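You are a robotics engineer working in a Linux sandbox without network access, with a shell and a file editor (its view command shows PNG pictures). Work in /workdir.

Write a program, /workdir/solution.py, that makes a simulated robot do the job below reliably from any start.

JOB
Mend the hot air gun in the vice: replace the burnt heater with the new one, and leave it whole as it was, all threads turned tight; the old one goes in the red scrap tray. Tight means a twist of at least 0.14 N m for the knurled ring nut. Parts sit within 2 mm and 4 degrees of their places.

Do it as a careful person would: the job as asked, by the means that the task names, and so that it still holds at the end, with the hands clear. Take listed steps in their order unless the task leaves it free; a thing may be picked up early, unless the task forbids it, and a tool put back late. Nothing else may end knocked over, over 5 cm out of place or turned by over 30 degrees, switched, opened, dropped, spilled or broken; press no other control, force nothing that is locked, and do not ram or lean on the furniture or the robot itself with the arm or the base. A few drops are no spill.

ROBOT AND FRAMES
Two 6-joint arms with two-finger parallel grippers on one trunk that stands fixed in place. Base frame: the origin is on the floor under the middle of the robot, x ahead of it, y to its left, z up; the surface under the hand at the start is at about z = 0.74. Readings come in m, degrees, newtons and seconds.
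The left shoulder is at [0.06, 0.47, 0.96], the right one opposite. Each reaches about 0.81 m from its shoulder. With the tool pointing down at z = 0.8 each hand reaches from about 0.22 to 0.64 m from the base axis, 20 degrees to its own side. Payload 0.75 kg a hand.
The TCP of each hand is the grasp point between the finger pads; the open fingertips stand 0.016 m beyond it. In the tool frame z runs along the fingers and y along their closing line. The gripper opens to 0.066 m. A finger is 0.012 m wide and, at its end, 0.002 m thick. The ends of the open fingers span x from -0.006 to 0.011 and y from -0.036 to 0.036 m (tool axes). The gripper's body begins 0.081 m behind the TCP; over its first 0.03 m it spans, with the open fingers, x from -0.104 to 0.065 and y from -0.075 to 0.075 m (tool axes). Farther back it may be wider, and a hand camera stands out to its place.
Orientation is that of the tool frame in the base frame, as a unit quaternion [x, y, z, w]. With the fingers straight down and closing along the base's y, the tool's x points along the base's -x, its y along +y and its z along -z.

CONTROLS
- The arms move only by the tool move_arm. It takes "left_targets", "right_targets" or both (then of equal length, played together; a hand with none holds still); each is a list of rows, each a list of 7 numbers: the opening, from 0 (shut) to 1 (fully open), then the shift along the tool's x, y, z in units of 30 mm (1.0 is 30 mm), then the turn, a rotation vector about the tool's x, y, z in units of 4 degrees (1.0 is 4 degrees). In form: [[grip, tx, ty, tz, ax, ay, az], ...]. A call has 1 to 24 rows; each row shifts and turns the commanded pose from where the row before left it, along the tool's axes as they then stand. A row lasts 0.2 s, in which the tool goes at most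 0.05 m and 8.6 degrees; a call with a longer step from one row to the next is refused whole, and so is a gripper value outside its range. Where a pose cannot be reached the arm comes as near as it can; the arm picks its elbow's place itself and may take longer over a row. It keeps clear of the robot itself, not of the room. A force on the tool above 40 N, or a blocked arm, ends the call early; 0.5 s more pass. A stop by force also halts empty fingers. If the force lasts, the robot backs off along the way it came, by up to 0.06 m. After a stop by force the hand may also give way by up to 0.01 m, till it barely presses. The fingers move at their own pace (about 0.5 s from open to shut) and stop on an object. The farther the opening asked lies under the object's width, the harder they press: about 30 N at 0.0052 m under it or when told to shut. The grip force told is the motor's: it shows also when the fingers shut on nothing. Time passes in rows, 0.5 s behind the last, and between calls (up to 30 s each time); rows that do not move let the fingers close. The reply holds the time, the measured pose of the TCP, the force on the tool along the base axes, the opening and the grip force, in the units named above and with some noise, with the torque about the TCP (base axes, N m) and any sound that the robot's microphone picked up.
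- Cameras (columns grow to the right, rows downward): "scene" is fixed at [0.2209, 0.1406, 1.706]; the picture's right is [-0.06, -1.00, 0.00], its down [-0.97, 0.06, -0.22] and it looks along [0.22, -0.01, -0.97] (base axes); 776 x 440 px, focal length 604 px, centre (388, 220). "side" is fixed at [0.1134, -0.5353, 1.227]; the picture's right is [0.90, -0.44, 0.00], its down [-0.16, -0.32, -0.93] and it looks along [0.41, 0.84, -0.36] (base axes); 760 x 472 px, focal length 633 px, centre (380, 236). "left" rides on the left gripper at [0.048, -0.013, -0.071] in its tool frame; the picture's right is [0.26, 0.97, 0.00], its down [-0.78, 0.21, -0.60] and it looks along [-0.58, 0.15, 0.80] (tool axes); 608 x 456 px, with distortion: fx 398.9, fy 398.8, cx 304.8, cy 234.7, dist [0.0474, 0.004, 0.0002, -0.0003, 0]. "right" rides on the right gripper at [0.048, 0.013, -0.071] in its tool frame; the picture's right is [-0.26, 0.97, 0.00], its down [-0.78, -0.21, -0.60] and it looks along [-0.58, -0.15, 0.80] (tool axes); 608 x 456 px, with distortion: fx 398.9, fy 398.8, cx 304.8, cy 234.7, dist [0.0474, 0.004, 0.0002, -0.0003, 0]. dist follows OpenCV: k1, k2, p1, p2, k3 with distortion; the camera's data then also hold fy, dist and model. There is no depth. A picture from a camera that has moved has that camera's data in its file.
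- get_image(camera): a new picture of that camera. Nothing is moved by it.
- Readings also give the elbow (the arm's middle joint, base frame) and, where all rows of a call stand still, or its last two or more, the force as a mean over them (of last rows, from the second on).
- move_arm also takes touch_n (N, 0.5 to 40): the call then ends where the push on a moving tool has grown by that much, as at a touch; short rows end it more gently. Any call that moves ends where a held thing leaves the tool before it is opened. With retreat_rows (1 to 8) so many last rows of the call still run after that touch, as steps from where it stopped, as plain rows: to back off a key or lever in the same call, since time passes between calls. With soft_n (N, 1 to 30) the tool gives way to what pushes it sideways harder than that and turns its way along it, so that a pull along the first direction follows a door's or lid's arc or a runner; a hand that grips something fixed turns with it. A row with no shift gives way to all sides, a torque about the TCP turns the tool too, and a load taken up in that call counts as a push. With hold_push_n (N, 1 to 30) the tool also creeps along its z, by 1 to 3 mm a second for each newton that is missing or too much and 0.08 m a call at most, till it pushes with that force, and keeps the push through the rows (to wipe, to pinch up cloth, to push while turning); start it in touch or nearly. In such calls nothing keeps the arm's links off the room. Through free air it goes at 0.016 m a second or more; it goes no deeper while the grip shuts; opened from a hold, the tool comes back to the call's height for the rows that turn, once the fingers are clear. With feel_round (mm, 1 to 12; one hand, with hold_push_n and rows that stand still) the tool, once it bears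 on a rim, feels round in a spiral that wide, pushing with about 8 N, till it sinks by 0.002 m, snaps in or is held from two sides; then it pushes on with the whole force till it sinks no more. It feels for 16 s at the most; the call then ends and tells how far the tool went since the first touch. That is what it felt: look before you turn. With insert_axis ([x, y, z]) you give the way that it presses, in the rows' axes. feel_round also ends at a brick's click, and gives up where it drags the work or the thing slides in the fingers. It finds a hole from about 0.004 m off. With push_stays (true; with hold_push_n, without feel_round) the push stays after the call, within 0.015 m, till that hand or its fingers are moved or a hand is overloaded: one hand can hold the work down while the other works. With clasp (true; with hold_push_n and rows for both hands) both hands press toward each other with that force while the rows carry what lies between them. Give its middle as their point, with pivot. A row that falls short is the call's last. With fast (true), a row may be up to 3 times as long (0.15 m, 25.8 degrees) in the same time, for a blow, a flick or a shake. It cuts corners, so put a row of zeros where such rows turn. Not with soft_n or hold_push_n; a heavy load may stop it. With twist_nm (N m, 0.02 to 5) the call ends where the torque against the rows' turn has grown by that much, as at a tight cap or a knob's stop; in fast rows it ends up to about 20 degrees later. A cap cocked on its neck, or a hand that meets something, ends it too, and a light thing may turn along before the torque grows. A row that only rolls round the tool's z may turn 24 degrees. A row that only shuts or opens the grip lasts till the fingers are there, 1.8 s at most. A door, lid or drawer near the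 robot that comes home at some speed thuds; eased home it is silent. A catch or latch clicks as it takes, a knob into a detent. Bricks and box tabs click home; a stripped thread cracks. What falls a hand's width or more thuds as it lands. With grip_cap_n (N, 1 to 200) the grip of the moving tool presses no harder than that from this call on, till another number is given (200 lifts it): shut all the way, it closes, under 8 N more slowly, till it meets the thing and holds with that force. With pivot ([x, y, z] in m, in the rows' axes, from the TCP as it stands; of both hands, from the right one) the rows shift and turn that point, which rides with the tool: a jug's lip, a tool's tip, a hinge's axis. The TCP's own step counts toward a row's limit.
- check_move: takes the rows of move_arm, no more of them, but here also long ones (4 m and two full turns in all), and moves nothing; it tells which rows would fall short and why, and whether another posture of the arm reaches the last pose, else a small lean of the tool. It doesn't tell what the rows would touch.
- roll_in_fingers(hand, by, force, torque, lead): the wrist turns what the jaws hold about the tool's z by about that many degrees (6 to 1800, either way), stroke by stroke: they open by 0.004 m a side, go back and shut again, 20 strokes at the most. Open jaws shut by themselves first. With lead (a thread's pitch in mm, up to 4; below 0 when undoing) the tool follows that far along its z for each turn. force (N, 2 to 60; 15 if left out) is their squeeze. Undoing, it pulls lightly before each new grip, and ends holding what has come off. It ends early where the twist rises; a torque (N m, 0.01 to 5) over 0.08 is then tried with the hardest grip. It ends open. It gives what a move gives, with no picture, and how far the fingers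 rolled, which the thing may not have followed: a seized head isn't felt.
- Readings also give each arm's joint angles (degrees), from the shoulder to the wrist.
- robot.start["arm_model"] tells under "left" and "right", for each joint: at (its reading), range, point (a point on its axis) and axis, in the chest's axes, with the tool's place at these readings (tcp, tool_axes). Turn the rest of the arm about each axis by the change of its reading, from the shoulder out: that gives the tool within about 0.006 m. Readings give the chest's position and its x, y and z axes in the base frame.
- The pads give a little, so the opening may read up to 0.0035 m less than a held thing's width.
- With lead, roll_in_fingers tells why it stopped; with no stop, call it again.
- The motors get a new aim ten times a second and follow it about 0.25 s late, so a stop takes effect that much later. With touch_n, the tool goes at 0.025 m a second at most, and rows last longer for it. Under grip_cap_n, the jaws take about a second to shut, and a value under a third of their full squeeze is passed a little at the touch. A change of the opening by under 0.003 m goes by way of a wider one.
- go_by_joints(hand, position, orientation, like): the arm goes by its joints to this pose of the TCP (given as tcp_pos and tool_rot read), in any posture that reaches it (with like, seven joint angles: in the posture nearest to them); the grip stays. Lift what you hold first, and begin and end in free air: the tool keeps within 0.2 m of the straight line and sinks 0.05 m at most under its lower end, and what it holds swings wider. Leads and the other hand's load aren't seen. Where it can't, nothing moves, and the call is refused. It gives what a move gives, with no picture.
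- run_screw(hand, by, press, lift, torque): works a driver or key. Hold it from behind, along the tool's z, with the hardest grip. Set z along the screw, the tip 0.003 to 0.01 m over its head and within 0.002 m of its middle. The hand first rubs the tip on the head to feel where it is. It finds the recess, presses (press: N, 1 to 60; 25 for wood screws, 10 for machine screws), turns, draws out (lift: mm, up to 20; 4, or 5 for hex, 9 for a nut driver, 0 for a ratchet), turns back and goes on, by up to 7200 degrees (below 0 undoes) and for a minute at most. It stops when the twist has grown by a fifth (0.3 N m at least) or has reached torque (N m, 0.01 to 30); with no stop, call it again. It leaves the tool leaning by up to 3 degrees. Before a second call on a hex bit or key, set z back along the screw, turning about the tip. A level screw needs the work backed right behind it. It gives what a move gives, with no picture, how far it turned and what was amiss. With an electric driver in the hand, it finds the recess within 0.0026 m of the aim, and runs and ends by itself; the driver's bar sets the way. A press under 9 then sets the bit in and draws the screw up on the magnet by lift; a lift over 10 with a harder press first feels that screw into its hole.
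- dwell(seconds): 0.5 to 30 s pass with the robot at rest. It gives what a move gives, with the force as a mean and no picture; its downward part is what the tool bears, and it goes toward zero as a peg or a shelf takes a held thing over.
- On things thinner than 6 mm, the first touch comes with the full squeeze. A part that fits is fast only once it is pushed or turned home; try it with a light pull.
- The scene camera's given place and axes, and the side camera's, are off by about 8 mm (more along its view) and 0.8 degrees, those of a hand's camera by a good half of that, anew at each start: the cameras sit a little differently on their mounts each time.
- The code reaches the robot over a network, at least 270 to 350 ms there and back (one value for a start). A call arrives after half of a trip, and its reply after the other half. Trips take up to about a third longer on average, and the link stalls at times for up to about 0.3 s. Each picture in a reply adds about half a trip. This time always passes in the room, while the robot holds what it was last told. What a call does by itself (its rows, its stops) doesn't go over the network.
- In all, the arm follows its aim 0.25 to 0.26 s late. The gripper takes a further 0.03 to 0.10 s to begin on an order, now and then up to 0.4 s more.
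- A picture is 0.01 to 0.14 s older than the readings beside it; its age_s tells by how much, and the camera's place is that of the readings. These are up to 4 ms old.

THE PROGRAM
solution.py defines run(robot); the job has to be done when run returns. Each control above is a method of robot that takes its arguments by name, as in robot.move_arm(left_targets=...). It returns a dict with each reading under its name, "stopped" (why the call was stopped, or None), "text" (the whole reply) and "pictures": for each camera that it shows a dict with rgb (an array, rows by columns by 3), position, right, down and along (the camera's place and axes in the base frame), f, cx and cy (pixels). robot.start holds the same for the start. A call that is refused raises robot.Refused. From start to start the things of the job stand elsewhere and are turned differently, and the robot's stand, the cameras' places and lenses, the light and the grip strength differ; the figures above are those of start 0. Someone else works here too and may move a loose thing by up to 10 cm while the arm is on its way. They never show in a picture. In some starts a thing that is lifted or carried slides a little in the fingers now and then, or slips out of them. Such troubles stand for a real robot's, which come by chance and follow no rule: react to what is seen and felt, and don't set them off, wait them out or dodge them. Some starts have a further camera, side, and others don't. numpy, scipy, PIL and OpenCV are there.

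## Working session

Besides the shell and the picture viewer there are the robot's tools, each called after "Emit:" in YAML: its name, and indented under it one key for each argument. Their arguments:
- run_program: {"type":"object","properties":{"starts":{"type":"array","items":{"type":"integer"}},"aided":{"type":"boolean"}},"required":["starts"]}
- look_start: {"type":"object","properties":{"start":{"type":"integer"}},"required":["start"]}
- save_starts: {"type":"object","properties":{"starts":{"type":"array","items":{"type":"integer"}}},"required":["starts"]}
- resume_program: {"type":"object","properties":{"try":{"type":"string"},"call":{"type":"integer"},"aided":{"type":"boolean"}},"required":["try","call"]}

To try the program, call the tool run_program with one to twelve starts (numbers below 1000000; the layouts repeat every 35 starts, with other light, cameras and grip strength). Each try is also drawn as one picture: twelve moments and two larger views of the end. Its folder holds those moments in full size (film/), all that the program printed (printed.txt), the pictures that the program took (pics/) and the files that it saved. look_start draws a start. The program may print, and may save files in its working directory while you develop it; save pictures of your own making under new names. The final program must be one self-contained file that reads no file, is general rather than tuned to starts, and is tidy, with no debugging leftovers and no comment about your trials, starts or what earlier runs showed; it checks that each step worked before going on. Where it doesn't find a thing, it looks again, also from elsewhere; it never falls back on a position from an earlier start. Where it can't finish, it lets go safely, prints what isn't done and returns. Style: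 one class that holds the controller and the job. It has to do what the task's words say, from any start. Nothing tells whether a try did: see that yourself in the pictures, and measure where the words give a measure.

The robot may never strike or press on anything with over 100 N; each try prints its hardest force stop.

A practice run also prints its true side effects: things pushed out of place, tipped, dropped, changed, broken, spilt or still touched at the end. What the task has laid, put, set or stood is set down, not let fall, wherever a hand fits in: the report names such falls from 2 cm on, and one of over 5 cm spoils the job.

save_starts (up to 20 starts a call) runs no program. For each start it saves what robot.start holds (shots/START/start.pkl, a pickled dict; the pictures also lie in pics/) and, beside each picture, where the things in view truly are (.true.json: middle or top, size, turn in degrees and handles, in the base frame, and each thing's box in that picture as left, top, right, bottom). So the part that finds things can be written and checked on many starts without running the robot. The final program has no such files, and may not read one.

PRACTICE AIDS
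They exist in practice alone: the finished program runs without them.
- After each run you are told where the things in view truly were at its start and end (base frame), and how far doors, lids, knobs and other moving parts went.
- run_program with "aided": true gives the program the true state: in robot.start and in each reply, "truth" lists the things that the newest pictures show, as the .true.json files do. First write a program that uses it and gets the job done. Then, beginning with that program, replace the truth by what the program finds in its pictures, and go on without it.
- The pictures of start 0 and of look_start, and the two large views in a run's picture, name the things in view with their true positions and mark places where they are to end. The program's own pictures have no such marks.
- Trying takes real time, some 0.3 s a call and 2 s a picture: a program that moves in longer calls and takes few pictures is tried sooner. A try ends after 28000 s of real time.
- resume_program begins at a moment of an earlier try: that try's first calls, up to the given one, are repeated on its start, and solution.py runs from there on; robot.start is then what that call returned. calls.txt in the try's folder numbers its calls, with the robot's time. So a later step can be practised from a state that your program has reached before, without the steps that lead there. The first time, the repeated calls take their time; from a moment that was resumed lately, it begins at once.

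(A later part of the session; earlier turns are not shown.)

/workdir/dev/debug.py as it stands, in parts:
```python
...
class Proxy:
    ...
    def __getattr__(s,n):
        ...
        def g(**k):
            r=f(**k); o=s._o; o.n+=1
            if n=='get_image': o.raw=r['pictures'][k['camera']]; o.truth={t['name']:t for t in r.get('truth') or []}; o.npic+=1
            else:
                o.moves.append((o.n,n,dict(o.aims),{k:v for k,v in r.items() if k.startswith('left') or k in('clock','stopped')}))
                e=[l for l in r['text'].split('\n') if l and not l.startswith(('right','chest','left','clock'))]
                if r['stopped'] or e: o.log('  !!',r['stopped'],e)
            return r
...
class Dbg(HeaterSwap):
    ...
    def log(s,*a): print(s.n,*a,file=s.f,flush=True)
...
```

Emit:
run_program:
  starts: [0,4,8,14,17,24]
  aided: true

```text
start 0: the program ran to its end; ended at 771 s after 425 calls; force stops 3, the hardest at 63 N; side effects: hg nut is still touched; picture: runs/021_start0/film.png
truly, at the start (base frame, m): steel heater tube middle [0.455, 0.105, 0.891], turned -90.0 degrees; new heater middle [0.421, -0.043, 0.782], turned -74.0 degrees; knurled ring nut middle [0.455, 0.105, 0.85], turned -90.0 degrees; scrap top [0.465, 0.275, 0.744], turned -87.0 degrees; earpiece middle [0.373, -0.163, 0.754], turned -95.0 degrees; heater stand middle [0.421, -0.043, 0.753], turned -74.0 degrees; red scrap tray middle [0.465, 0.275, 0.754], turned -87.0 degrees; wide camera middle [0.433, -0.163, 0.755], turned -98.0 degrees; main camera middle [0.373, -0.225, 0.755], turned -84.0 degrees; main board middle [0.433, -0.221, 0.754], turned -87.0 degrees; front camera middle [0.373, -0.283, 0.754], turned -86.0 degrees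; small parts board middle [0.445, -0.225, 0.746], turned -90.0 degrees; main board cover middle [0.505, -0.195, 0.752], turned -93.0 degrees; copper shield can middle [0.433, -0.283, 0.752], turned -94.0 degrees; vibration motor middle [0.505, -0.275, 0.754], turned -90.0 degrees
truly, at the end (base frame, m): steel heater tube middle [0.456, 0.105, 0.891], turned -89.0 degrees; new heater middle [0.455, 0.105, 0.872], turned -91.0 degrees; knurled ring nut middle [0.455, 0.105, 0.85], turned 97.0 degrees; burnt heater middle [0.461, 0.273, 0.753], turned -175.0 degrees; scrap top [0.465, 0.275, 0.744], turned -87.0 degrees; heater stand middle [0.422, -0.043, 0.753], turned -74.0 degrees; red scrap tray middle [0.465, 0.275, 0.754], turned -87.0 degrees; hot air gun leaflet middle [0.703, 0.036, 0.873], turned -101.0 degrees; wide camera middle [0.433, -0.163, 0.755], turned -98.0 degrees; earpiece middle [0.373, -0.163, 0.754], turned -95.0 degrees; front camera middle [0.373, -0.283, 0.754], turned -86.0 degrees; main board cover middle [0.505, -0.195, 0.752], turned -93.0 degrees; main camera middle [0.373, -0.225, 0.755], turned -84.0 degrees; main board middle [0.433, -0.221, 0.754], turned -87.0 degrees; copper shield can middle [0.433, -0.283, 0.752], turned -94.0 degrees; small parts board middle [0.445, -0.225, 0.746], turned -90.0 degrees

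start 4: the program ran to its end; ended at 690 s after 373 calls; force stops 0; side effects: hg nut is still touched; picture: runs/021_start4/film.png
truly, at the start (base frame, m): steel heater tube middle [0.405, 0.155, 0.891], turned -90.0 degrees; new heater middle [0.382, 0.01, 0.782], turned -124.0 degrees; knurled ring nut middle [0.405, 0.155, 0.85], turned -90.0 degrees; scrap top [0.415, 0.325, 0.744], turned -87.0 degrees; heater stand middle [0.382, 0.01, 0.753], turned -124.0 degrees; earpiece middle [0.323, -0.113, 0.754], turned -95.0 degrees; wide camera middle [0.383, -0.113, 0.755], turned -98.0 degrees; main camera middle [0.323, -0.175, 0.755], turned -84.0 degrees; red scrap tray middle [0.415, 0.325, 0.754], turned -87.0 degrees; main board middle [0.383, -0.171, 0.754], turned -87.0 degrees; small parts board middle [0.395, -0.175, 0.746], turned -90.0 degrees; main board cover middle [0.455, -0.145, 0.752], turned -93.0 degrees; front camera middle [0.323, -0.233, 0.754], turned -86.0 degrees; copper shield can middle [0.383, -0.233, 0.752], turned -94.0 degrees; hot air gun leaflet middle [0.633, 0.046, 0.873], turned -94.0 degrees
truly, at the end (base frame, m): steel heater tube middle [0.405, 0.156, 0.891], turned -88.0 degrees; new heater middle [0.405, 0.155, 0.871], turned -91.0 degrees; knurled ring nut middle [0.405, 0.155, 0.85], turned 99.0 degrees; burnt heater middle [0.409, 0.321, 0.753], turned -175.0 degrees; scrap top [0.415, 0.325, 0.744], turned -87.0 degrees; heater stand middle [0.384, 0.007, 0.753], turned -124.0 degrees; red scrap tray middle [0.415, 0.325, 0.754], turned -87.0 degrees; hot air gun leaflet middle [0.633, 0.046, 0.873], turned -94.0 degrees; wide camera middle [0.383, -0.113, 0.755], turned -98.0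 degrees; earpiece middle [0.323, -0.113, 0.754], turned -95.0 degrees; main board cover middle [0.455, -0.145, 0.752], turned -93.0 degrees; front camera middle [0.323, -0.233, 0.754], turned -86.0 degrees; empty phone frame middle [0.415, -0.4, 0.754], turned -90.0 degrees; copper shield can middle [0.383, -0.233, 0.752], turned -94.0 degrees; main board middle [0.383, -0.171, 0.754], turned -87.0 degrees; main camera middle [0.323, -0.175, 0.755], turned -84.0 degrees

start 8: the program ran to its end; ended at 691 s after 385 calls; force stops 0; side effects: hg nut is still touched; picture: runs/021_start8/film.png
truly, at the start (base frame, m): steel heater tube middle [0.455, 0.105, 0.891], turned -90.0 degrees; new heater middle [0.354, -0.021, 0.782], turned -90.0 degrees; knurled ring nut middle [0.455, 0.105, 0.85], turned -90.0 degrees; scrap top [0.465, 0.275, 0.744], turned -87.0 degrees; heater stand middle [0.354, -0.021, 0.753], turned -90.0 degrees; earpiece middle [0.373, -0.163, 0.754], turned -95.0 degrees; wide camera middle [0.433, -0.163, 0.755], turned -98.0 degrees; main camera middle [0.373, -0.225, 0.755], turned -84.0 degrees; main board middle [0.433, -0.221, 0.754], turned -87.0 degrees; red scrap tray middle [0.465, 0.275, 0.754], turned -87.0 degrees; small parts board middle [0.445, -0.225, 0.746], turned -90.0 degrees; front camera middle [0.373, -0.283, 0.754], turned -86.0 degrees; main board cover middle [0.505, -0.195, 0.752], turned -93.0 degrees
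truly, at the end (base frame, m): steel heater tube middle [0.455, 0.106, 0.891], turned -88.0 degrees; new heater middle [0.455, 0.105, 0.871], turned -90.0 degrees; knurled ring nut middle [0.455, 0.105, 0.85], turned 108.0 degrees; burnt heater middle [0.463, 0.272, 0.753], turned -177.0 degrees; scrap top [0.466, 0.274, 0.744], turned -87.0 degrees; heater stand middle [0.354, -0.02, 0.753], turned -90.0 degrees; red scrap tray middle [0.466, 0.274, 0.754], turned -87.0 degrees; hot air gun leaflet middle [0.717, 0.118, 0.873], turned -83.0 degrees; wide camera middle [0.433, -0.163, 0.755], turned -98.0 degrees; earpiece middle [0.373, -0.163, 0.754], turned -95.0 degrees; main board cover middle [0.505, -0.195, 0.752], turned -93.0 degrees; front camera middle [0.373, -0.283, 0.754], turned -86.0 degrees; main camera middle [0.373, -0.225, 0.755], turned -84.0 degrees; main board middle [0.433, -0.221, 0.754], turned -87.0 degrees; copper shield can middle [0.433, -0.283, 0.752], turned -94.0 degrees; small parts board middle [0.445, -0.225, 0.746], turned -90.0 degrees

start 14: the program ran to its end; ended at 799 s after 398 calls; force stops 1, the hardest at 46 N; side effects: hg tube is still touched; hg nut is still touched; picture: runs/021_start14/film.png
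truly, at the start (base frame, m): steel heater tube middle [0.505, 0.105, 0.891], turned -90.0 degrees; new heater middle [0.477, -0.049, 0.782], turned -89.0 degrees; knurled ring nut middle [0.505, 0.105, 0.85], turned -90.0 degrees; scrap top [0.515, 0.275, 0.744], turned -87.0 degrees; earpiece middle [0.423, -0.163, 0.754], turned -95.0 degrees; main camera middle [0.423, -0.225, 0.755], turned -84.0 degrees; wide camera middle [0.483, -0.163, 0.755], turned -98.0 degrees; heater stand middle [0.477, -0.049, 0.753], turned -89.0 degrees; main board middle [0.483, -0.221, 0.754], turned -87.0 degrees; front camera middle [0.423, -0.283, 0.754], turned -86.0 degrees; small parts board middle [0.495, -0.225, 0.746], turned -90.0 degrees; main board cover middle [0.555, -0.195, 0.752], turned -93.0 degrees; vibration motor middle [0.555, -0.275, 0.754], turned -90.0 degrees
truly, at the end (base frame, m): steel heater tube middle [0.506, 0.105, 0.891], turned -81.0 degrees; new heater middle [0.505, 0.105, 0.872], turned -89.0 degrees; knurled ring nut middle [0.505, 0.105, 0.85], turned 101.0 degrees; scrap top [0.515, 0.275, 0.744], turned -87.0 degrees; red scrap tray middle [0.515, 0.275, 0.754], turned -87.0 degrees; heater stand middle [0.477, -0.049, 0.753], turned -89.0 degrees; hot air gun leaflet middle [0.754, 0.104, 0.873], turned -104.0 degrees; wide camera middle [0.483, -0.163, 0.755], turned -98.0 degrees; earpiece middle [0.423, -0.163, 0.754], turned -95.0 degrees; main board cover middle [0.555, -0.195, 0.752], turned -93.0 degrees; front camera middle [0.423, -0.283, 0.754], turned -86.0 degrees; main camera middle [0.423, -0.225, 0.755], turned -84.0 degrees; main board middle [0.483, -0.221, 0.754], turned -87.0 degrees; small parts board middle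 [0.495, -0.225, 0.746], turned -90.0 degrees; copper shield can middle [0.483, -0.283, 0.752], turned -94.0 degrees; empty phone frame middle [0.515, -0.45, 0.754], turned -90.0 degrees
Traceback (most recent call last):
  File "/workdir/dev/debug.py", line 81, in play
    if callable(name): name(J)
                       ~~~~^^^
  File "solution.py", line 8, in exp
    J.pinch_nut(160,8)
    ~~~~~~~~~~~^^^^^^^
  File "/workdir/dev/main.py", line 810, in pinch_nut
    raise GiveUp("the fingers did not close on the nut")
main.GiveUp: the fingers did not close on the nut

start 17: the program ran to its end; ended at 174 s after 83 calls; force stops 0; side effects: none; picture: runs/021_start17/film.png
truly, at the start (base frame, m): steel heater tube middle [0.455, 0.105, 0.891], turned -90.0 degrees; new heater middle [0.56, -0.063, 0.782], turned -77.0 degrees; knurled ring nut middle [0.455, 0.105, 0.85], turned -90.0 degrees; scrap top [0.465, 0.275, 0.744], turned -87.0 degrees; earpiece middle [0.373, -0.163, 0.754], turned -95.0 degrees; wide camera middle [0.433, -0.163, 0.755], turned -98.0 degrees; main camera middle [0.373, -0.225, 0.755], turned -84.0 degrees; main board middle [0.433, -0.221, 0.754], turned -87.0 degrees; main board cover middle [0.505, -0.195, 0.752], turned -93.0 degrees; small parts board middle [0.445, -0.225, 0.746], turned -90.0 degrees; heater stand middle [0.56, -0.063, 0.753], turned -77.0 degrees; front camera middle [0.373, -0.283, 0.754], turned -86.0 degrees; copper shield can middle [0.433, -0.283, 0.752], turned -94.0 degrees; red scrap tray middle [0.465, 0.275, 0.754], turned -87.0 degrees
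truly, at the end (base frame, m): steel heater tube middle [0.343, 0.234, 0.783], turned -86.0 degrees; new heater middle [0.56, -0.063, 0.782], turned -77.0 degrees; knurled ring nut middle [0.342, 0.235, 0.747], turned 104.0 degrees; burnt heater middle [0.458, 0.264, 0.753], turned -178.0 degrees; scrap top [0.466, 0.274, 0.744], turned -87.0 degrees; heater stand middle [0.56, -0.063, 0.753], turned -77.0 degrees; wide camera middle [0.433, -0.163, 0.755], turned -98.0 degrees; earpiece middle [0.373, -0.163, 0.754], turned -95.0 degrees; main board cover middle [0.505, -0.195, 0.752], turned -93.0 degrees; red scrap tray middle [0.466, 0.274, 0.754], turned -87.0 degrees; main board middle [0.433, -0.221, 0.754], turned -87.0 degrees; small parts board middle [0.445, -0.225, 0.746], turned -90.0 degrees; main camera middle [0.373, -0.225, 0.755], turned -84.0 degrees; hot air gun leaflet middle [0.668, 0.216, 0.873], turned -93.0 degrees; front camera middle [0.373, -0.283, 0.754], turned -86.0 degrees; copper shield can middle [0.433, -0.283, 0.752], turned -94.0 degrees
check(name); getattr(J,name)()
                         ~~~~~~~~~~~~~~~^^
  File "/workdir/dev/main.py", line 937, in take_new
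    self.take("new", 0.03, lambda T: [self.socket_pose(start[:3, :3], h) @ inv(start) @ T for h in (0, 0.04)])
    ~~~~~~~~~^^^^^^^^^^^^^^^^^^^^^^^^^^^^^^^^^^^^^^^^^^^^^^^^^^^^^^^^^^^^^^^^^^^^^^^^^^^^^^^^^^^^^^^^^^^^^^^^^
  File "/workdir/dev/main.py", line 857, in take
    R = self.choose_grip(name, lift, also)
  File "/workdir/dev/main.py", line 850, in choose_grip
    raise GiveUp(f"there is no way to reach the {name}")
main.GiveUp: there is no way to reach the new

start 24: the program ran to its end; ended at 546 s after 280 calls; force stops 4, the hardest at 82 N; side effects: hg tube is still touched; picture: runs/021_start24/film.png
truly, at the start (base frame, m): steel heater tube middle [0.505, 0.105, 0.891], turned -90.0 degrees; new heater middle [0.405, 0.032, 0.782], turned -112.0 degrees; knurled ring nut middle [0.505, 0.105, 0.85], turned -90.0 degrees; scrap top [0.515, 0.275, 0.744], turned -87.0 degrees; heater stand middle [0.405, 0.032, 0.753], turned -112.0 degrees; earpiece middle [0.423, -0.163, 0.754], turned -95.0 degrees; main camera middle [0.423, -0.225, 0.755], turned -84.0 degrees; wide camera middle [0.483, -0.163, 0.755], turned -98.0 degrees; main board middle [0.483, -0.221, 0.754], turned -87.0 degrees; small parts board middle [0.495, -0.225, 0.746], turned -90.0 degrees; red scrap tray middle [0.515, 0.275, 0.754], turned -87.0 degrees; copper shield can middle [0.483, -0.283, 0.752], turned -94.0 degrees; main board cover middle [0.555, -0.195, 0.752], turned -93.0 degrees
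truly, at the end (base frame, m): steel heater tube middle [0.506, 0.104, 0.891], turned -83.0 degrees; new heater middle [0.505, 0.105, 0.871], turned -90.0 degrees; knurled ring nut middle [0.505, 0.105, 0.85], turned 96.0 degrees; red scrap tray middle [0.516, 0.274, 0.754], turned -87.0 degrees; heater stand middle [0.405, 0.032, 0.753], turned -112.0 degrees; hot air gun leaflet middle [0.764, 0.125, 0.873], turned -72.0 degrees; wide camera middle [0.483, -0.163, 0.755], turned -98.0 degrees; earpiece middle [0.423, -0.163, 0.754], turned -95.0 degrees; front camera middle [0.423, -0.283, 0.754], turned -86.0 degrees; main camera middle [0.423, -0.225, 0.755], turned -84.0 degrees; main board cover middle [0.555, -0.195, 0.752], turned -93.0 degrees; copper shield can middle [0.483, -0.283, 0.752], turned -94.0 degrees; main board middle [0.483, -0.221, 0.754], turned -87.0 degrees; small parts board middle [0.495, -0.225, 0.746], turned -90.0 degrees; empty phone frame middle [0.515, -0.45, 0.754], turned -90.0 degrees; vibration motor middle [0.555, -0.275, 0.754], turned -90.0 degrees
Traceback (most recent call last):
  File "/workdir/dev/debug.py", line 81, in play
    if callable(name): name(J)
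                       ~~~~^^^
  File "solution.py", line 16, in exp
    J.pinch_nut(30,cap); o=[]
    ~~~~~~~~~~~^^^^^^^^
  File "/workdir/dev/main.py", line 810, in pinch_nut
    raise GiveUp("the fingers did not close on the nut")
main.GiveUp: the fingers did not close on the nut
```

```bash
cd /workdir; for k in 0 4 8 14 17 24; do echo "## $k"; grep -E "=====|!!|FAIL|STOP|stroke|cap |undo " runs/021_start$k/log.txt | cut -c1-260 | grep -v "=====" ;  grep "=====" runs/021_start$k/log.txt | awk '{printf "%s:%s:%d ",$1,$3,$5}'; echo; done
```

```text
## 0
73   !! None ['heard: pop']
253 stroke [(78, 0.04), (-2, -0.02), (-81, 0.07), (-162, 0.08)] 0.0346 5.8
262 stroke [(78, 0.03), (-2, 0.05), (-82, 0.0), (-162, 0.03)] 0.0355 8.3
273 stroke [(78, 0.07), (-2, 0.07), (-82, 0.06), (-162, -0.02)] 0.0346 5.1
282 stroke [(78, 0.06), (-2, 0.06), (-81, 0.1), (-161, 0.17)] 0.0352 7.5
288   !! stopped in row 6 (left hand): the held thing left the tool; the commanded pose is now the measured one ['stopped in row 6 (left hand): the held thing left the tool; the commanded pose is now the measured one']
289   !! stopped in row 6 (left hand): the force on the tool passed its limit at 58 N (the readings are from after the stop); the commanded pose is now the measured one ['stops so far: 1, the hardest at 58 N', 'stopped in row 6 (left hand): the force on the to
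290   !! None ['stops so far: 1, the hardest at 58 N']
291   !! stopped in row 6 (left hand): the force on the tool passed its limit at 63 N (the readings are from after the stop); the commanded pose is now the measured one ['stops so far: 2, the hardest at 63 N', 'stopped in row 6 (left hand): the force on the to
291 stroke [(80, 0.0), (13, 0.05), (-64, 0.58), (-107, 0.23)] 0.0221 4.3
292   !! None ['stops so far: 2, the hardest at 63 N']
293   !! stopped in row 7 (left hand): the force on the tool passed its limit at 52 N (the readings are from after the stop); the commanded pose is now the measured one ['stops so far: 3, the hardest at 63 N', 'stopped in row 7 (left hand): the force on the to
295   !! None ['stops so far: 3, the hardest at 63 N']
296   !! None ['stops so far: 3, the hardest at 63 N']
297   !! None ['stops so far: 3, the hardest at 63 N']
298   !! None ['stops so far: 3, the hardest at 63 N']
299   !! None ['stops so far: 3, the hardest at 63 N']
300   !! None ['stops so far: 3, the hardest at 63 N']
301   !! None ['stops so far: 3, the hardest at 63 N']
302   !! None ['stops so far: 3, the hardest at 63 N']
303   !! None ['stops so far: 3, the hardest at 63 N']
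304   !! None ['stops so far: 3, the hardest at 63 N']
305   !! None ['stops so far: 3, the hardest at 63 N']
306   !! None ['stops so far: 3, the hardest at 63 N']
307   !! None ['stops so far: 3, the hardest at 63 N']
308   !! None ['stops so far: 3, the hardest at 63 N']
309   !! None ['stops so far: 3, the hardest at 63 N']
309 cap 5 [(np.float64(26.7), 0.05), (np.float64(26.1), 0.01), (np.float64(25.4), 0.05), (np.float64(24.0), 0.05), (np.float64(22.9), -0.04), (np.float64(22.1), 0.09), (np.float64(21.2), 0.06), (np.float64(20.2), 0.05), (np.float64(5.1), 0.02)] 4.4
310   !! None ['stops so far: 3, the hardest at 63 N']
311   !! None ['stops so far: 3, the hardest at 63 N']
312   !! None ['stops so far: 3, the hardest at 63 N']
314   !! None ['stops so far: 3, the hardest at 63 N']
315   !! None ['stops so far: 3, the hardest at 63 N']
316   !! None ['stops so far: 3, the hardest at 63 N']
317   !! None ['stops so far: 3, the hardest at 63 N']
318   !! None ['stops so far: 3, the hardest at 63 N']
319   !! None ['stops so far: 3, the hardest at 63 N']
320   !! None ['stops so far: 3, the hardest at 63 N']
321   !! None ['stops so far: 3, the hardest at 63 N']
321   undo [(np.float64(-1.3), -0.02), (np.float64(-0.4), -0.03), (np.float64(0.2), -0.09), (np.float64(1.6), -0.03), (np.float64(2.0), -0.12), (np.float64(3.5), -0.01)]
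322   !! None ['stops so far: 3, the hardest at 63 N']
323   !! None ['stops so far: 3, the hardest at 63 N']
325   !! None ['stops so far: 3, the hardest at 63 N']
326   !! None ['stops so far: 3, the hardest at 63 N']
327   !! None ['stops so far: 3, the hardest at 63 N']
328   !! None ['stops so far: 3, the hardest at 63 N']
329   !! None ['stops so far: 3, the hardest at 63 N']
330   !! None ['stops so far: 3, the hardest at 63 N']
331   !! None ['stops so far: 3, the hardest at 63 N']
332   !! None ['stops so far: 3, the hardest at 63 N']
333   !! None ['stops so far: 3, the hardest at 63 N']
334   !! None ['stops so far: 3, the hardest at 63 N']
335   !! None ['stops so far: 3, the hardest at 63 N']
335 cap 12 [(np.float64(27.2), 0.05), (np.float64(26.2), 0.08), (np.float64(24.7), 0.02), (np.float64(24.1), 0.05), (np.float64(22.8), 0.03), (np.float64(21.7), -0.02), (np.float64(20.9), 0.07), (np.float64(20.1), 0.11), (np.float64(5.6), 0.1)] 11.3
336   !! None ['stops so far: 3, the hardest at 63 N']
337   !! None ['stops so far: 3, the hardest at 63 N']
338   !! None ['stops so far: 3, the hardest at 63 N']
340   !! None ['stops so far: 3, the hardest at 63 N']
341   !! None ['stops so far: 3, the hardest at 63 N']
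342   !! None ['stops so far: 3, the hardest at 63 N']
343   !! None ['stops so far: 3, the hardest at 63 N']
344   !! None ['stops so far: 3, the hardest at 63 N']
345   !! None ['stops so far: 3, the hardest at 63 N']
346   !! None ['stops so far: 3, the hardest at 63 N']
347   !! None ['stops so far: 3, the hardest at 63 N']
347   undo [(np.float64(-1.6), -0.1), (np.float64(-0.6), -0.08), (np.float64(0.3), -0.07), (np.float64(1.2), -0.05), (np.float64(2.5), -0.06), (np.float64(3.1), -0.07)]
348   !! None ['stops so far: 3, the hardest at 63 N']
349   !! None ['stops so far: 3, the hardest at 63 N']
351   !! None ['stops so far: 3, the hardest at 63 N']
352   !! None ['stops so far: 3, the hardest at 63 N']
353   !! None ['stops so far: 3, the hardest at 63 N']
354   !! None ['stops so far: 3, the hardest at 63 N']
355   !! None ['stops so far: 3, the hardest at 63 N']
356   !! None ['stops so far: 3, the hardest at 63 N']
357   !! None ['stops so far: 3, the hardest at 63 N']
358   !! None ['stops so far: 3, the hardest at 63 N']
359   !! None ['stops so far: 3, the hardest at 63 N']
360   !! None ['stops so far: 3, the hardest at 63 N']
361   !! None ['stops so far: 3, the hardest at 63 N']
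361 cap 16 [(np.float64(27.2), 0.02), (np.float64(26.0), -0.01), (np.float64(25.4), 0.04), (np.float64(24.2), 0.12), (np.float64(23.5), 0.09), (np.float64(22.2), 0.08), (np.float64(21.4), 0.14), (np.float64(19.9), 0.11), (np.float64(6.1), 0.25)] 14.3
362   !! None ['stops so far: 3, the hardest at 63 N']
363   !! None ['stops so far: 3, the hardest at 63 N']
364   !! None ['stops so far: 3, the hardest at 63 N']
366   !! None ['stops so far: 3, the hardest at 63 N']
367   !! None ['stops so far: 3, the hardest at 63 N']
368   !! None ['stops so far: 3, the hardest at 63 N']
369   !! None ['stops so far: 3, the hardest at 63 N']
370   !! None ['stops so far: 3, the hardest at 63 N']
371   !! None ['stops so far: 3, the hardest at 63 N']
372   !! None ['stops so far: 3, the hardest at 63 N']
373   !! None ['stops so far: 3, the hardest at 63 N']
373   undo [(np.float64(-2.0), -0.18), (np.float64(-1.4), -0.22), (np.float64(0.1), -0.19), (np.float64(1.2), -0.09), (np.float64(2.3), -0.1), (np.float64(2.9), -0.18)]
374   !! None ['stops so far: 3, the hardest at 63 N']
375   !! None ['stops so far: 3, the hardest at 63 N']
377   !! None ['stops so far: 3, the hardest at 63 N']
378   !! None ['stops so far: 3, the hardest at 63 N']
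379   !! None ['stops so far: 3, the hardest at 63 N']
380   !! None ['stops so far: 3, the hardest at 63 N']
381   !! None ['stops so far: 3, the hardest at 63 N']
382   !! None ['stops so far: 3, the hardest at 63 N']
383   !! None ['stops so far: 3, the hardest at 63 N']
384   !! None ['stops so far: 3, the hardest at 63 N']
385   !! None ['stops so far: 3, the hardest at 63 N']
386   !! None ['stops so far: 3, the hardest at 63 N']
387   !! None ['stops so far: 3, the hardest at 63 N']
387 cap 22 [(np.float64(27.9), 0.24), (np.float64(26.7), 0.24), (np.float64(26.2), 0.26), (np.float64(25.1), 0.29), (np.float64(23.7), 0.24), (np.float64(23.2), 0.27), (np.float64(22.1), 0.29), (np.float64(20.5), 0.24), (np.float64(5.6), 0.15)] 18.2
388   !! None ['stops so far: 3, the hardest at 63 N']
389   !! None ['stops so far: 3, the hardest at 63 N']
390   !! None ['stops so far: 3, the hardest at 63 N']
392   !! None ['stops so far: 3, the hardest at 63 N']
393   !! None ['stops so far: 3, the hardest at 63 N']
394   !! None ['stops so far: 3, the hardest at 63 N']
395   !! None ['stops so far: 3, the hardest at 63 N']
396   !! None ['stops so far: 3, the hardest at 63 N']
397   !! None ['stops so far: 3, the hardest at 63 N']
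398   !! None ['stops so far: 3, the hardest at 63 N']
399   !! None ['stops so far: 3, the hardest at 63 N']
399   undo [(np.float64(-2.2), -0.2), (np.float64(-1.7), -0.28), (np.float64(-0.8), -0.32), (np.float64(0.4), -0.31), (np.float64(1.5), -0.24), (np.float64(2.3), -0.29)]
400   !! None ['stops so far: 3, the hardest at 63 N']
401   !! None ['stops so far: 3, the hardest at 63 N']
403   !! None ['stops so far: 3, the hardest at 63 N']
404   !! None ['stops so far: 3, the hardest at 63 N']
405   !! None ['stops so far: 3, the hardest at 63 N']
406   !! None ['stops so far: 3, the hardest at 63 N']
407   !! None ['stops so far: 3, the hardest at 63 N']
408   !! None ['stops so far: 3, the hardest at 63 N']
409   !! None ['stops so far: 3, the hardest at 63 N']
410   !! None ['stops so far: 3, the hardest at 63 N']
411   !! None ['stops so far: 3, the hardest at 63 N']
412   !! None ['stops so far: 3, the hardest at 63 N']
413   !! None ['stops so far: 3, the hardest at 63 N']
413 cap 30 [(np.float64(27.7), 0.26), (np.float64(27.0), 0.28), (np.float64(26.1), 0.21), (np.float64(24.9), 0.26), (np.float64(24.1), 0.24), (np.float64(23.8), 0.39), (np.float64(23.4), 0.66), (np.float64(22.2), 0.62), (np.float64(6.8), 0.49)] 30.0
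414   !! None ['stops so far: 3, the hardest at 63 N']
415   !! None ['stops so far: 3, the hardest at 63 N']
416   !! None ['stops so far: 3, the hardest at 63 N']
418   !! None ['stops so far: 3, the hardest at 63 N']
419   !! None ['stops so far: 3, the hardest at 63 N']
420   !! None ['stops so far: 3, the hardest at 63 N']
421   !! None ['stops so far: 3, the hardest at 63 N']
422   !! None ['stops so far: 3, the hardest at 63 N']
423   !! None ['stops so far: 3, the hardest at 63 N']
424   !! None ['stops so far: 3, the hardest at 63 N']
425   !! None ['stops so far: 3, the hardest at 63 N']
425   undo [(np.float64(-2.3), -0.23), (np.float64(-1.6), -0.22), (np.float64(-0.8), -0.29), (np.float64(0.5), -0.23), (np.float64(1.2), -0.32), (np.float64(2.2), -0.34)]
0:survey:0 12:undo_nut:27 48:park_tube:105 64:scrap_old:138 82:take_new:175 97:seat_new:204 165:refit_tube:327 238:exp:466 291:caps:574 425:end:770 
## 4
69   !! None ['heard: pop']
122   !! None ['heard: snap']
176 see FAIL 0.44 n317 s0 tube:0.49 nut:0.38 D[0.7 1.0 -0.8 -3.9 1.7 -1.6][0.6 0.5 -1.6] tube[-0.8 4.9 -1.0] t0.5/1 nut[-0.1 4.6 -1.6] t1.5/1 H[-3.4 -0.0 -49.7]
178 see FAIL 0.44 n317 s0 tube:0.48 nut:0.38 D[0.7 0.9 -0.8 -3.9 1.6 -1.6][0.6 0.5 -1.6] tube[-1.0 5.0 -0.9] t0.5/1 nut[-0.3 4.7 -2.4] t1.4/0 H[-3.4 -0.0 -49.7]
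179 see FAIL 0.44 n317 s0 tube:0.48 nut:0.38 D[0.7 0.9 -0.8 -3.9 1.6 -1.6][0.6 0.5 -1.7] tube[-0.9 4.9 -1.1] t0.6/1 nut[-0.2 4.6 -1.6] t1.5/0 H[-3.4 -0.0 -49.7]
185 see FAIL 0.45 n317 s0 tube:0.53 nut:0.34 D[0.7 0.9 -0.7 -3.9 1.5 -1.6][0.6 0.5 -1.7] tube[-1.0 4.9 -1.2] t0.7/1 nut[-1.2 4.5 -5.7] t1.6/0 H[-3.4 -0.0 -49.7]
204 stroke [(82, 0.08), (2, 0.04), (-78, 0.05), (-157, 0.09)] 0.0344 7.1
213 stroke [(82, -0.03), (3, 0.02), (-78, 0.05), (-157, 0.04)] 0.0355 9.2
223 stroke [(82, 0.01), (2, 0.05), (-78, 0.06), (-158, 0.05)] 0.0344 6.5
232 stroke [(82, -0.03), (3, 0.27), (-77, 0.18), (-155, 0.74)] 0.0256 4.7
241 stroke [(83, 0.2), (3, 0.21), (-77, 0.15), (-155, 0.62)] 0.0302 3.6
256 cap 5 [(np.float64(31.7), 0.17), (np.float64(30.7), 0.21), (np.float64(30.0), 0.22), (np.float64(29.0), 0.16), (np.float64(27.8), 0.19), (np.float64(27.1), 0.23), (np.float64(25.9), 0.25), (np.float64(25.0), 0.28), (np.float64(9.6), 0.12)] 4.2
268   undo [(np.float64(2.0), -0.23), (np.float64(2.3), -0.26), (np.float64(3.4), -0.36), (np.float64(4.4), -0.34), (np.float64(5.6), -0.23), (np.float64(6.4), -0.29)]
282 cap 12 [(np.float64(31.6), 0.19), (np.float64(31.0), 0.24), (np.float64(30.3), 0.25), (np.float64(28.9), 0.31), (np.float64(27.9), 0.29), (np.float64(27.3), 0.24), (np.float64(25.9), 0.26), (np.float64(25.1), 0.23), (np.float64(9.0), 0.04)] 9.8
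294   undo [(np.float64(2.1), -0.08), (np.float64(2.7), -0.24), (np.float64(3.7), -0.31), (np.float64(4.5), -0.29), (np.float64(5.4), -0.27), (np.float64(6.5), -0.31)]
308 cap 16 [(np.float64(31.6), 0.19), (np.float64(31.4), 0.29), (np.float64(29.9), 0.28), (np.float64(29.1), 0.27), (np.float64(28.3), 0.26), (np.float64(27.5), 0.29), (np.float64(26.7), 0.37), (np.float64(25.3), 0.4), (np.float64(10.3), 0.37)] 12.9
320   undo [(np.float64(2.3), -0.11), (np.float64(3.1), -0.25), (np.float64(3.5), -0.34), (np.float64(4.8), -0.26), (np.float64(5.5), -0.31), (np.float64(6.9), -0.26)]
335 cap 22 [(np.float64(31.7), 0.26), (np.float64(31.2), 0.3), (np.float64(30.3), 0.32), (np.float64(29.1), 0.33), (np.float64(28.1), 0.38), (np.float64(27.3), 0.39), (np.float64(26.5), 0.46), (np.float64(25.6), 0.48), (np.float64(9.6), 0.16)] 18.9
347   undo [(np.float64(2.2), -0.08), (np.float64(2.9), -0.33), (np.float64(3.8), -0.33), (np.float64(4.5), -0.31), (np.float64(5.7), -0.33), (np.float64(6.5), -0.27)]
361 cap 30 [(np.float64(31.8), 0.25), (np.float64(31.2), 0.27), (np.float64(30.3), 0.29), (np.float64(29.1), 0.24), (np.float64(28.6), 0.44), (np.float64(28.6), 0.56), (np.float64(27.5), 0.68), (np.float64(26.1), 0.67), (np.float64(11.2), 0.62)] 30.3
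373   undo [(np.float64(2.1), -0.13), (np.float64(2.5), -0.28), (np.float64(3.4), -0.31), (np.float64(4.3), -0.28), (np.float64(5.7), -0.29), (np.float64(6.4), -0.22)]
0:survey:0 12:undo_nut:28 45:park_tube:101 62:scrap_old:137 78:take_new:168 99:seat_new:216 125:refit_tube:264 188:exp:383 241:caps:492 373:end:690 
## 8
72   !! None ['heard: pop']
142   !! None ['heard: snap']
215 stroke [(76, 0.02), (-4, 0.01), (-84, 0.03), (-163, 0.07)] 0.0343 7.5
224 stroke [(77, 0.03), (-3, 0.03), (-83, 0.06), (-163, 0.04)] 0.0354 8.4
233 stroke [(77, 0.01), (-3, 0.11), (-83, 0.05), (-163, 0.06)] 0.0343 5.7
242 stroke [(77, 0.01), (-3, 0.26), (-83, 0.1), (-160, 0.97)] 0.032 5.2
252 stroke [(77, 0.2), (-3, 0.19), (-83, 0.17), (-160, 0.84)] 0.0333 5.0
266 cap 5 [(np.float64(25.4), 0.14), (np.float64(24.7), 0.11), (np.float64(23.7), 0.14), (np.float64(22.3), 0.12), (np.float64(21.6), 0.08), (np.float64(20.6), 0.07), (np.float64(19.5), 0.12), (np.float64(18.6), 0.06), (np.float64(4.0), 0.21)] 5.5
278   undo [(np.float64(-3.7), -0.15), (np.float64(-3.1), -0.22), (np.float64(-1.1), -0.01), (np.float64(-0.4), -0.04), (np.float64(0.7), -0.02), (np.float64(0.9), -0.21)]
292 cap 12 [(np.float64(25.6), 0.17), (np.float64(25.0), 0.18), (np.float64(23.6), 0.22), (np.float64(22.8), 0.14), (np.float64(21.9), 0.16), (np.float64(21.1), 0.19), (np.float64(19.8), 0.11), (np.float64(18.6), 0.08), (np.float64(4.7), 0.28)] 10.2
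305   undo [(np.float64(-3.8), -0.16), (np.float64(-3.0), -0.25), (np.float64(-2.1), -0.22), (np.float64(-0.2), -0.08), (np.float64(0.3), -0.24), (np.float64(0.7), -0.3)]
321 cap 16 [(np.float64(25.9), 0.2), (np.float64(25.2), 0.21), (np.float64(24.1), 0.22), (np.float64(22.9), 0.21), (np.float64(21.7), 0.16), (np.float64(20.8), 0.24), (np.float64(19.9), 0.22), (np.float64(18.9), 0.18), (np.float64(4.8), 0.43)] 16.4
333   undo [(np.float64(-3.7), -0.26), (np.float64(-3.1), -0.3), (np.float64(-2.1), -0.25), (np.float64(-0.3), -0.04), (np.float64(0.3), -0.22), (np.float64(0.9), -0.24)]
347 cap 22 [(np.float64(26.1), 0.21), (np.float64(25.3), 0.28), (np.float64(23.7), 0.16), (np.float64(23.4), 0.29), (np.float64(22.3), 0.31), (np.float64(21.3), 0.27), (np.float64(20.4), 0.25), (np.float64(19.4), 0.29), (np.float64(4.9), 0.46)] 18.6
359   undo [(np.float64(-3.9), -0.27), (np.float64(-3.4), -0.27), (np.float64(-2.1), -0.3), (np.float64(-0.5), -0.03), (np.float64(-0.1), -0.28), (np.float64(0.9), -0.29)]
373 cap 30 [(np.float64(25.7), 0.08), (np.float64(25.4), 0.26), (np.float64(23.5), 0.03), (np.float64(23.1), 0.22), (np.float64(22.4), 0.26), (np.float64(21.3), 0.24), (np.float64(20.7), 0.41), (np.float64(20.1), 0.42), (np.float64(5.6), 0.61)] 30.1
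385   undo [(np.float64(-3.4), -0.15), (np.float64(-3.0), -0.29), (np.float64(-2.2), -0.3), (np.float64(-0.2), -0.04), (np.float64(0.3), -0.2), (np.float64(1.0), -0.27)]
0:survey:0 12:undo_nut:27 48:park_tube:104 64:scrap_old:138 81:take_new:171 101:seat_new:216 145:refit_tube:295 199:exp:392 252:caps:498 385:end:690 
## 14
85   !! None ['heard: pop']
159   !! None ['heard: snap']
203   !! None ['heard: pop']
365 stroke [(81, 0.02), (1, 0.04), (-79, 0.02), (-159, 0.1)] 0.0344 6.3
374 stroke [(81, 0.05), (1, 0.0), (-79, 0.05), (-159, 0.04)] 0.0354 8.2
384 stroke [(81, 0.07), (1, 0.04), (-79, 0.08), (-159, 0.03)] 0.0345 6.5
393 stroke [(81, 0.08), (1, 0.13), (-79, 0.14), (-155, 1.08)] 0.0331 6.3
395   !! stopped in row 8 (left hand): the force on the tool passed its limit at 46 N (the readings are from after the stop); the commanded pose is now the measured one ['stops so far: 1, the hardest at 46 N', 'stopped in row 8 (left hand): the force on the to
397   !! stopped in row 10 (left hand): the arm was blocked (hand on something outside); the commanded pose is now the measured one ['stops so far: 2, the hardest at 46 N', 'stopped in row 10 (left hand): the arm was blocked (hand on something outside); the co
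397   go [504.5 108.4 865.1] h-239 t0 err [-1.1 28.0 -0.5] 161.6 4s F [4.2 -4.5 3.8] STOP
398   !! None ['stops so far: 2, the hardest at 46 N']
0:survey:0 12:undo_nut:28 50:park_tube:116 73:scrap_old:170 94:take_new:214 110:seat_new:248 162:refit_tube:345 350:exp:698 
## 17
69   !! None ['heard: pop']
0:survey:0 12:undo_nut:24 46:park_tube:98 62:scrap_old:131 78:take_new:162 
## 24
74   !! None ['heard: pop']
138   !! None ['heard: snap']
171 see FAIL 0.45 n305 s0 tube:0.48 nut:0.41 D[0.4 1.0 -1.5 -1.3 1.7 1.9][-0.5 -0.8 -0.9] tube[-0.4 -0.7 -0.9] t1.6/1 nut[-1.7 0.8 -1.7] t1.2/1 H[-6.5 0.3 -48.7]
173 see FAIL 0.45 n305 s0 tube:0.48 nut:0.40 D[0.4 1.0 -1.5 -1.3 1.7 1.9][-0.5 -0.8 -0.9] tube[-0.3 -0.6 -1.0] t1.5/1 nut[-1.6 0.9 -0.8] t1.1/1 H[-6.5 0.3 -48.7]
175 see FAIL 0.44 n305 s0 tube:0.49 nut:0.39 D[0.4 1.0 -1.4 -1.3 1.7 1.9][-0.5 -0.8 -0.9] tube[0.1 -1.0 -0.9] t1.3/1 nut[-2.1 0.4 -0.7] t0.9/1 H[-6.5 0.3 -48.7]
177 see FAIL 0.44 n306 s0 tube:0.49 nut:0.39 D[0.4 1.0 -1.4 -1.4 1.6 1.9][-0.5 -0.8 -0.9] tube[-0.1 -0.6 -0.5] t1.4/1 nut[-1.3 0.9 -1.4] t1.0/1 H[-6.5 0.3 -48.7]
179 see FAIL 0.45 n305 s0 tube:0.49 nut:0.40 D[0.4 1.0 -1.4 -1.3 1.7 1.9][-0.5 -0.8 -0.9] tube[-0.3 -0.6 -0.3] t1.4/1 nut[-1.4 0.8 -1.2] t0.9/1 H[-6.5 0.3 -48.7]
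210 see FAIL 0.41 n303 s0 tube:0.44 nut:0.38 D[0.4 1.0 -1.4 -1.3 1.7 1.9][-0.5 -0.8 -1.0] tube[-0.2 -0.8 -0.6] t1.2/1 nut[-1.0 0.3 -1.9] t0.7/0 H[-6.4 0.3 -49.1]
214 see FAIL 0.40 n303 s0 tube:0.45 nut:0.33 D[0.4 1.0 -1.4 -1.3 1.7 1.9][-0.5 -0.8 -1.0] tube[0.2 -0.3 -0.4] t0.9/2 nut[-0.5 -0.3 -5.7] t0.5/0 H[-6.4 0.3 -49.1]
234 stroke [(78, 0.05), (-2, 0.09), (-82, 0.04), (-161, 0.07)] 0.0342 6.4
244 stroke [(78, 0.09), (-2, 0.04), (-82, 0.03), (-162, 0.04)] 0.0344 5.4
256 stroke [(79, 0.08), (-2, 0.04), (-81, -0.01), (-161, 0.04)] 0.035 8.2
266 stroke [(79, 0.04), (-1, 0.2), (-81, 0.15), (-161, 0.25)] 0.0353 8.3
273   !! stopped in row 6 (left hand): the force on the tool passed its limit at 57 N (the readings are from after the stop); the commanded pose is now the measured one ['stops so far: 1, the hardest at 57 N', 'stopped in row 6 (left hand): the force on the to
274   !! None ['heard: pop', 'stops so far: 1, the hardest at 57 N']
275   !! stopped in row 6 (left hand): the force on the tool passed its limit at 65 N (the readings are from after the stop); the commanded pose is now the measured one ['stops so far: 2, the hardest at 65 N', 'stopped in row 6 (left hand): the force on the to
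275 stroke [(79, 0.14), (32, 0.11), (-47, 0.28), (-111, 0.17)] 0.0176 3.3
276   !! None ['stops so far: 2, the hardest at 65 N']
277   !! stopped in row 8 (left hand): the force on the tool passed its limit at 67 N (the readings are from after the stop); the commanded pose is now the measured one ['stops so far: 3, the hardest at 67 N', 'stopped in row 8 (left hand): the force on the to
279   !! stopped in row 7 (left hand): the force on the tool passed its limit at 82 N (the readings are from after the stop); the commanded pose is now the measured one ['stops so far: 4, the hardest at 82 N', 'stopped in row 7 (left hand): the force on the to
279   go [503.8 105.0 865.2] h-9 t0 err [-6.8 34.0 -3.0] 31.9 3s F [-7.7 8.9 2.3] STOP
280   !! None ['stops so far: 4, the hardest at 82 N']
0:survey:0 12:undo_nut:26 46:park_tube:97 65:scrap_old:138 83:take_new:174 95:seat_new:196 141:refit_tube:276 217:exp:413 275:caps:533 
```

```bash
cd /workdir; python3 - <<'E'
s=open('dev/debug.py').read()
s=s.replace("('right','chest','left','clock')","('right','chest','left','clock','stops so far','stopped in')")
open('dev/debug.py','w').write(s)
E
cat > dev/lg.sh <<'E'
#!/bin/bash
# lg.sh run from to [regex]
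awk -v a=$2 -v b=$3 '$1>=a && $1<=b' runs/$1/log.txt | grep -E "${4:-.}" | sed 's/  */ /g' | cut -c1-${5:-170}
E
chmod +x dev/lg.sh; dev/lg.sh 021_start0 97 165 "nudge|go |!!"; echo; dev/lg.sh 021_start4 99 125 "nudge|go |!!"
```

```text
98 go [420.7 -29.8 919.5] h-55 t10 err [1.4 0.4 -0.5] 0.8 3s F [-7.9 11.0 -2.7] 
99 go [455.4 109.9 919.5] h-71 t10 err [0.2 0.6 0.3] 0.6 3s F [-4.2 3.3 -0.5] 
101 go [455.4 110.0 907.6] h-72 t10 err [-0.9 0.7 -2.4] 0.8 3s F [-4.6 3.2 -0.3] 
103 nudge [-1.3 1.2 -0.0] -> [-0.3 -0.2 0.2] aimz -0.3 F [-4.6 3.8 0.1] rel[-0.1 0.3 111.8]
105 nudge [-0.7 0.7 -0.0] -> [1.2 -0.9 -0.6] aimz -2.9 F [0.3 0.5 2.8] rel[1.6 -0.7 111.3]
107 nudge [0.6 -0.1 -0.0] -> [0.1 -0.2 -3.4] aimz -2.0 F [2.5 -2.2 2.8] rel[0.6 -0.0 108.0]
109 nudge [-0.2 0.7 -0.0] -> [0.1 0.3 -0.5] aimz -1.4 F [-0.8 1.0 1.3] rel[0.6 0.5 107.3]
111 nudge [-0.2 0.9 -0.0] -> [0.1 0.1 -0.1] aimz -1.2 F [-4.3 3.7 0.8] rel[0.6 0.2 107.1]
113 nudge [-0.0 0.8 -0.0] -> [0.5 -1.1 0.8] aimz -2.0 F [2.2 -2.7 2.1] rel[0.9 -0.9 107.8]
115 nudge [0.5 -0.0 -0.0] -> [-0.5 -0.0 -2.5] aimz 0.9 F [2.3 -2.3 1.6] rel[-0.2 0.4 105.0]
117 nudge [-0.7 0.9 -0.0] -> [0.1 -0.2 0.6] aimz 0.5 F [-6.3 4.8 -2.0] rel[0.4 0.1 105.4]
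119 nudge [-0.3 0.6 -0.0] -> [0.4 -0.0 -0.1] aimz 0.7 F [1.4 -1.1 1.8] rel[0.8 0.2 105.2]
121 nudge [-0.0 0.7 -0.0] -> [0.2 0.1 -0.5] aimz 1.1 F [0.6 -0.2 0.9] rel[0.6 0.4 104.8]
123 nudge [-0.2 0.9 -0.0] -> [0.3 0.1 -0.1] aimz 1.1 F [-4.9 3.7 -0.8] rel[0.7 0.4 104.8]
125 nudge [-0.1 0.8 -0.0] -> [0.5 -0.1 -0.1] aimz 1.0 F [-1.6 0.5 0.0] rel[0.9 0.2 104.9]
127 nudge [0.1 0.7 -0.0] -> [0.3 -0.1 -0.2] aimz 1.1 F [-1.4 1.2 0.6] rel[0.8 0.2 104.8]
129 nudge [0.0 0.7 -0.0] -> [-1.3 0.1 -0.2] aimz 1.1 F [-5.7 4.6 -1.2] rel[-1.2 0.5 104.7]
131 nudge [-1.5 1.0 -0.0] -> [-0.4 -0.2 1.2] aimz -0.4 F [-7.1 5.4 -2.1] rel[-0.3 0.2 106.2]
133 nudge [-0.8 0.6 -0.0] -> [0.0 -0.1 0.4] aimz -0.7 F [-7.2 6.2 -1.4] rel[0.1 0.3 106.5]
136 nudge [-0.1 0.7 -0.0] -> [0.7 -0.2 0.1] aimz -3.5 F [-2.9 2.0 2.6] rel[0.9 0.1 106.4]
138 nudge [0.5 0.4 -0.0] -> [1.7 -0.9 -1.1] aimz -5.2 F [3.8 -3.0 8.9] rel[2.3 -0.8 105.1]
140 nudge [1.4 -0.3 -0.0] -> [2.3 -1.4 -0.2] aimz -7.9 F [4.8 -5.2 11.5] rel[3.1 -1.6 105.1]
142 nudge [1.7 -0.7 -0.0] -> [2.2 -1.7 0.0] aimz -8.2 F [4.7 -3.6 11.3] rel[3.1 -1.9 105.3]
144 nudge [1.9 -1.0 -0.0] -> [1.9 -1.5 0.2] aimz -8.0 F [7.6 -5.9 10.5] rel[2.9 -1.8 105.3]
146 nudge [1.7 -0.8 -0.0] -> [1.7 -1.2 0.2] aimz -8.0 F [6.2 -5.3 11.0] rel[2.6 -1.6 105.3]
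148 nudge [1.4 -0.4 -0.0] -> [1.4 -1.1 0.1] aimz -7.9 F [3.6 -3.9 9.1] rel[2.4 -1.5 105.2]
150 nudge [1.1 -0.2 -0.0] -> [1.3 -0.9 0.1] aimz -8.0 F [6.7 -5.5 11.3] rel[2.3 -1.3 105.3]
152 nudge [1.0 0.1 -0.0] -> [1.1 -0.5 0.1] aimz -8.0 F [5.1 -5.2 10.5] rel[2.1 -0.9 105.3]
154 nudge [0.8 0.4 -0.0] -> [0.9 -0.2 -0.0] aimz -8.0 F [4.3 -3.2 9.9] rel[1.9 -0.6 105.2]
156 nudge [0.6 0.6 -0.0] -> [-0.8 -0.2 -1.3] aimz -6.7 F [1.2 -1.9 4.9] rel[0.0 -0.5 103.9]
158 nudge [-0.9 0.4 -0.0] -> [-1.1 -0.1 -2.3] aimz -5.6 F [-5.2 2.2 1.2] rel[-0.4 -0.3 101.5]
160 nudge [-1.3 0.5 -0.0] -> [-0.6 -0.2 -1.6] aimz -6.3 F [0.3 -3.2 2.9] rel[0.1 -0.3 100.0]
165 go [450.9 121.4 940.6] h-73 t10 err [0.0 2.3 2.7] 0.6 4s F [-4.3 3.3 0.3] 

100 go [383.2 12.4 921.8] h-55 t1 err [-0.8 -0.3 3.9] 0.6 3s F [2.9 -3.8 2.7] 
101 go [404.9 159.6 921.8] h-20 t1 err [0.4 -1.7 -1.9] 0.2 3s F [5.6 -5.2 2.0] 
103 go [404.8 159.6 909.8] h-20 t1 err [-0.2 -0.1 0.5] 0.2 3s F [-8.3 7.8 -2.4] 
105 nudge [-0.7 -0.7 -0.0] -> [2.1 -1.7 -3.0] aimz -3.0 F [0.8 -1.6 2.4] rel[2.5 -2.0 111.4]
107 nudge [1.7 -2.3 0.0] -> [1.2 -1.0 -2.9] aimz -2.6 F [1.8 -2.0 3.2] rel[1.5 -1.2 108.6]
109 nudge [0.7 -1.3 0.0] -> [0.1 -0.0 -2.2] aimz -0.4 F [2.6 -2.8 1.3] rel[0.2 0.1 106.3]
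112 nudge [-0.4 -0.2 -0.0] -> [0.1 0.3 -1.4] aimz -1.6 F [0.9 -1.8 1.2] rel[0.2 0.2 104.5]
114 nudge [-0.3 -0.3 0.0] -> [0.1 0.1 -0.8] aimz -4.0 F [-1.1 2.3 4.2] rel[0.3 0.1 103.8]
116 nudge [-0.1 -0.5 0.0] -> [0.7 0.0 -1.1] aimz -5.9 F [-1.2 1.3 4.9] rel[0.9 0.0 102.8]
118 nudge [0.2 -0.4 0.0] -> [0.5 0.0 -1.6] aimz -6.1 F [-0.3 0.8 5.4] rel[0.8 -0.0 100.9]
120 nudge [0.2 -0.4 0.0] -> [0.3 -0.0 -2.2] aimz -5.7 F [0.4 -0.1 3.5] rel[0.7 -0.1 98.7]
122 !! None ['heard: snap']
125 go [404.1 159.5 943.2] h-21 t1 err [-1.0 -0.5 -0.5] 0.3 4s F [-0.6 1.3 0.7] 
```

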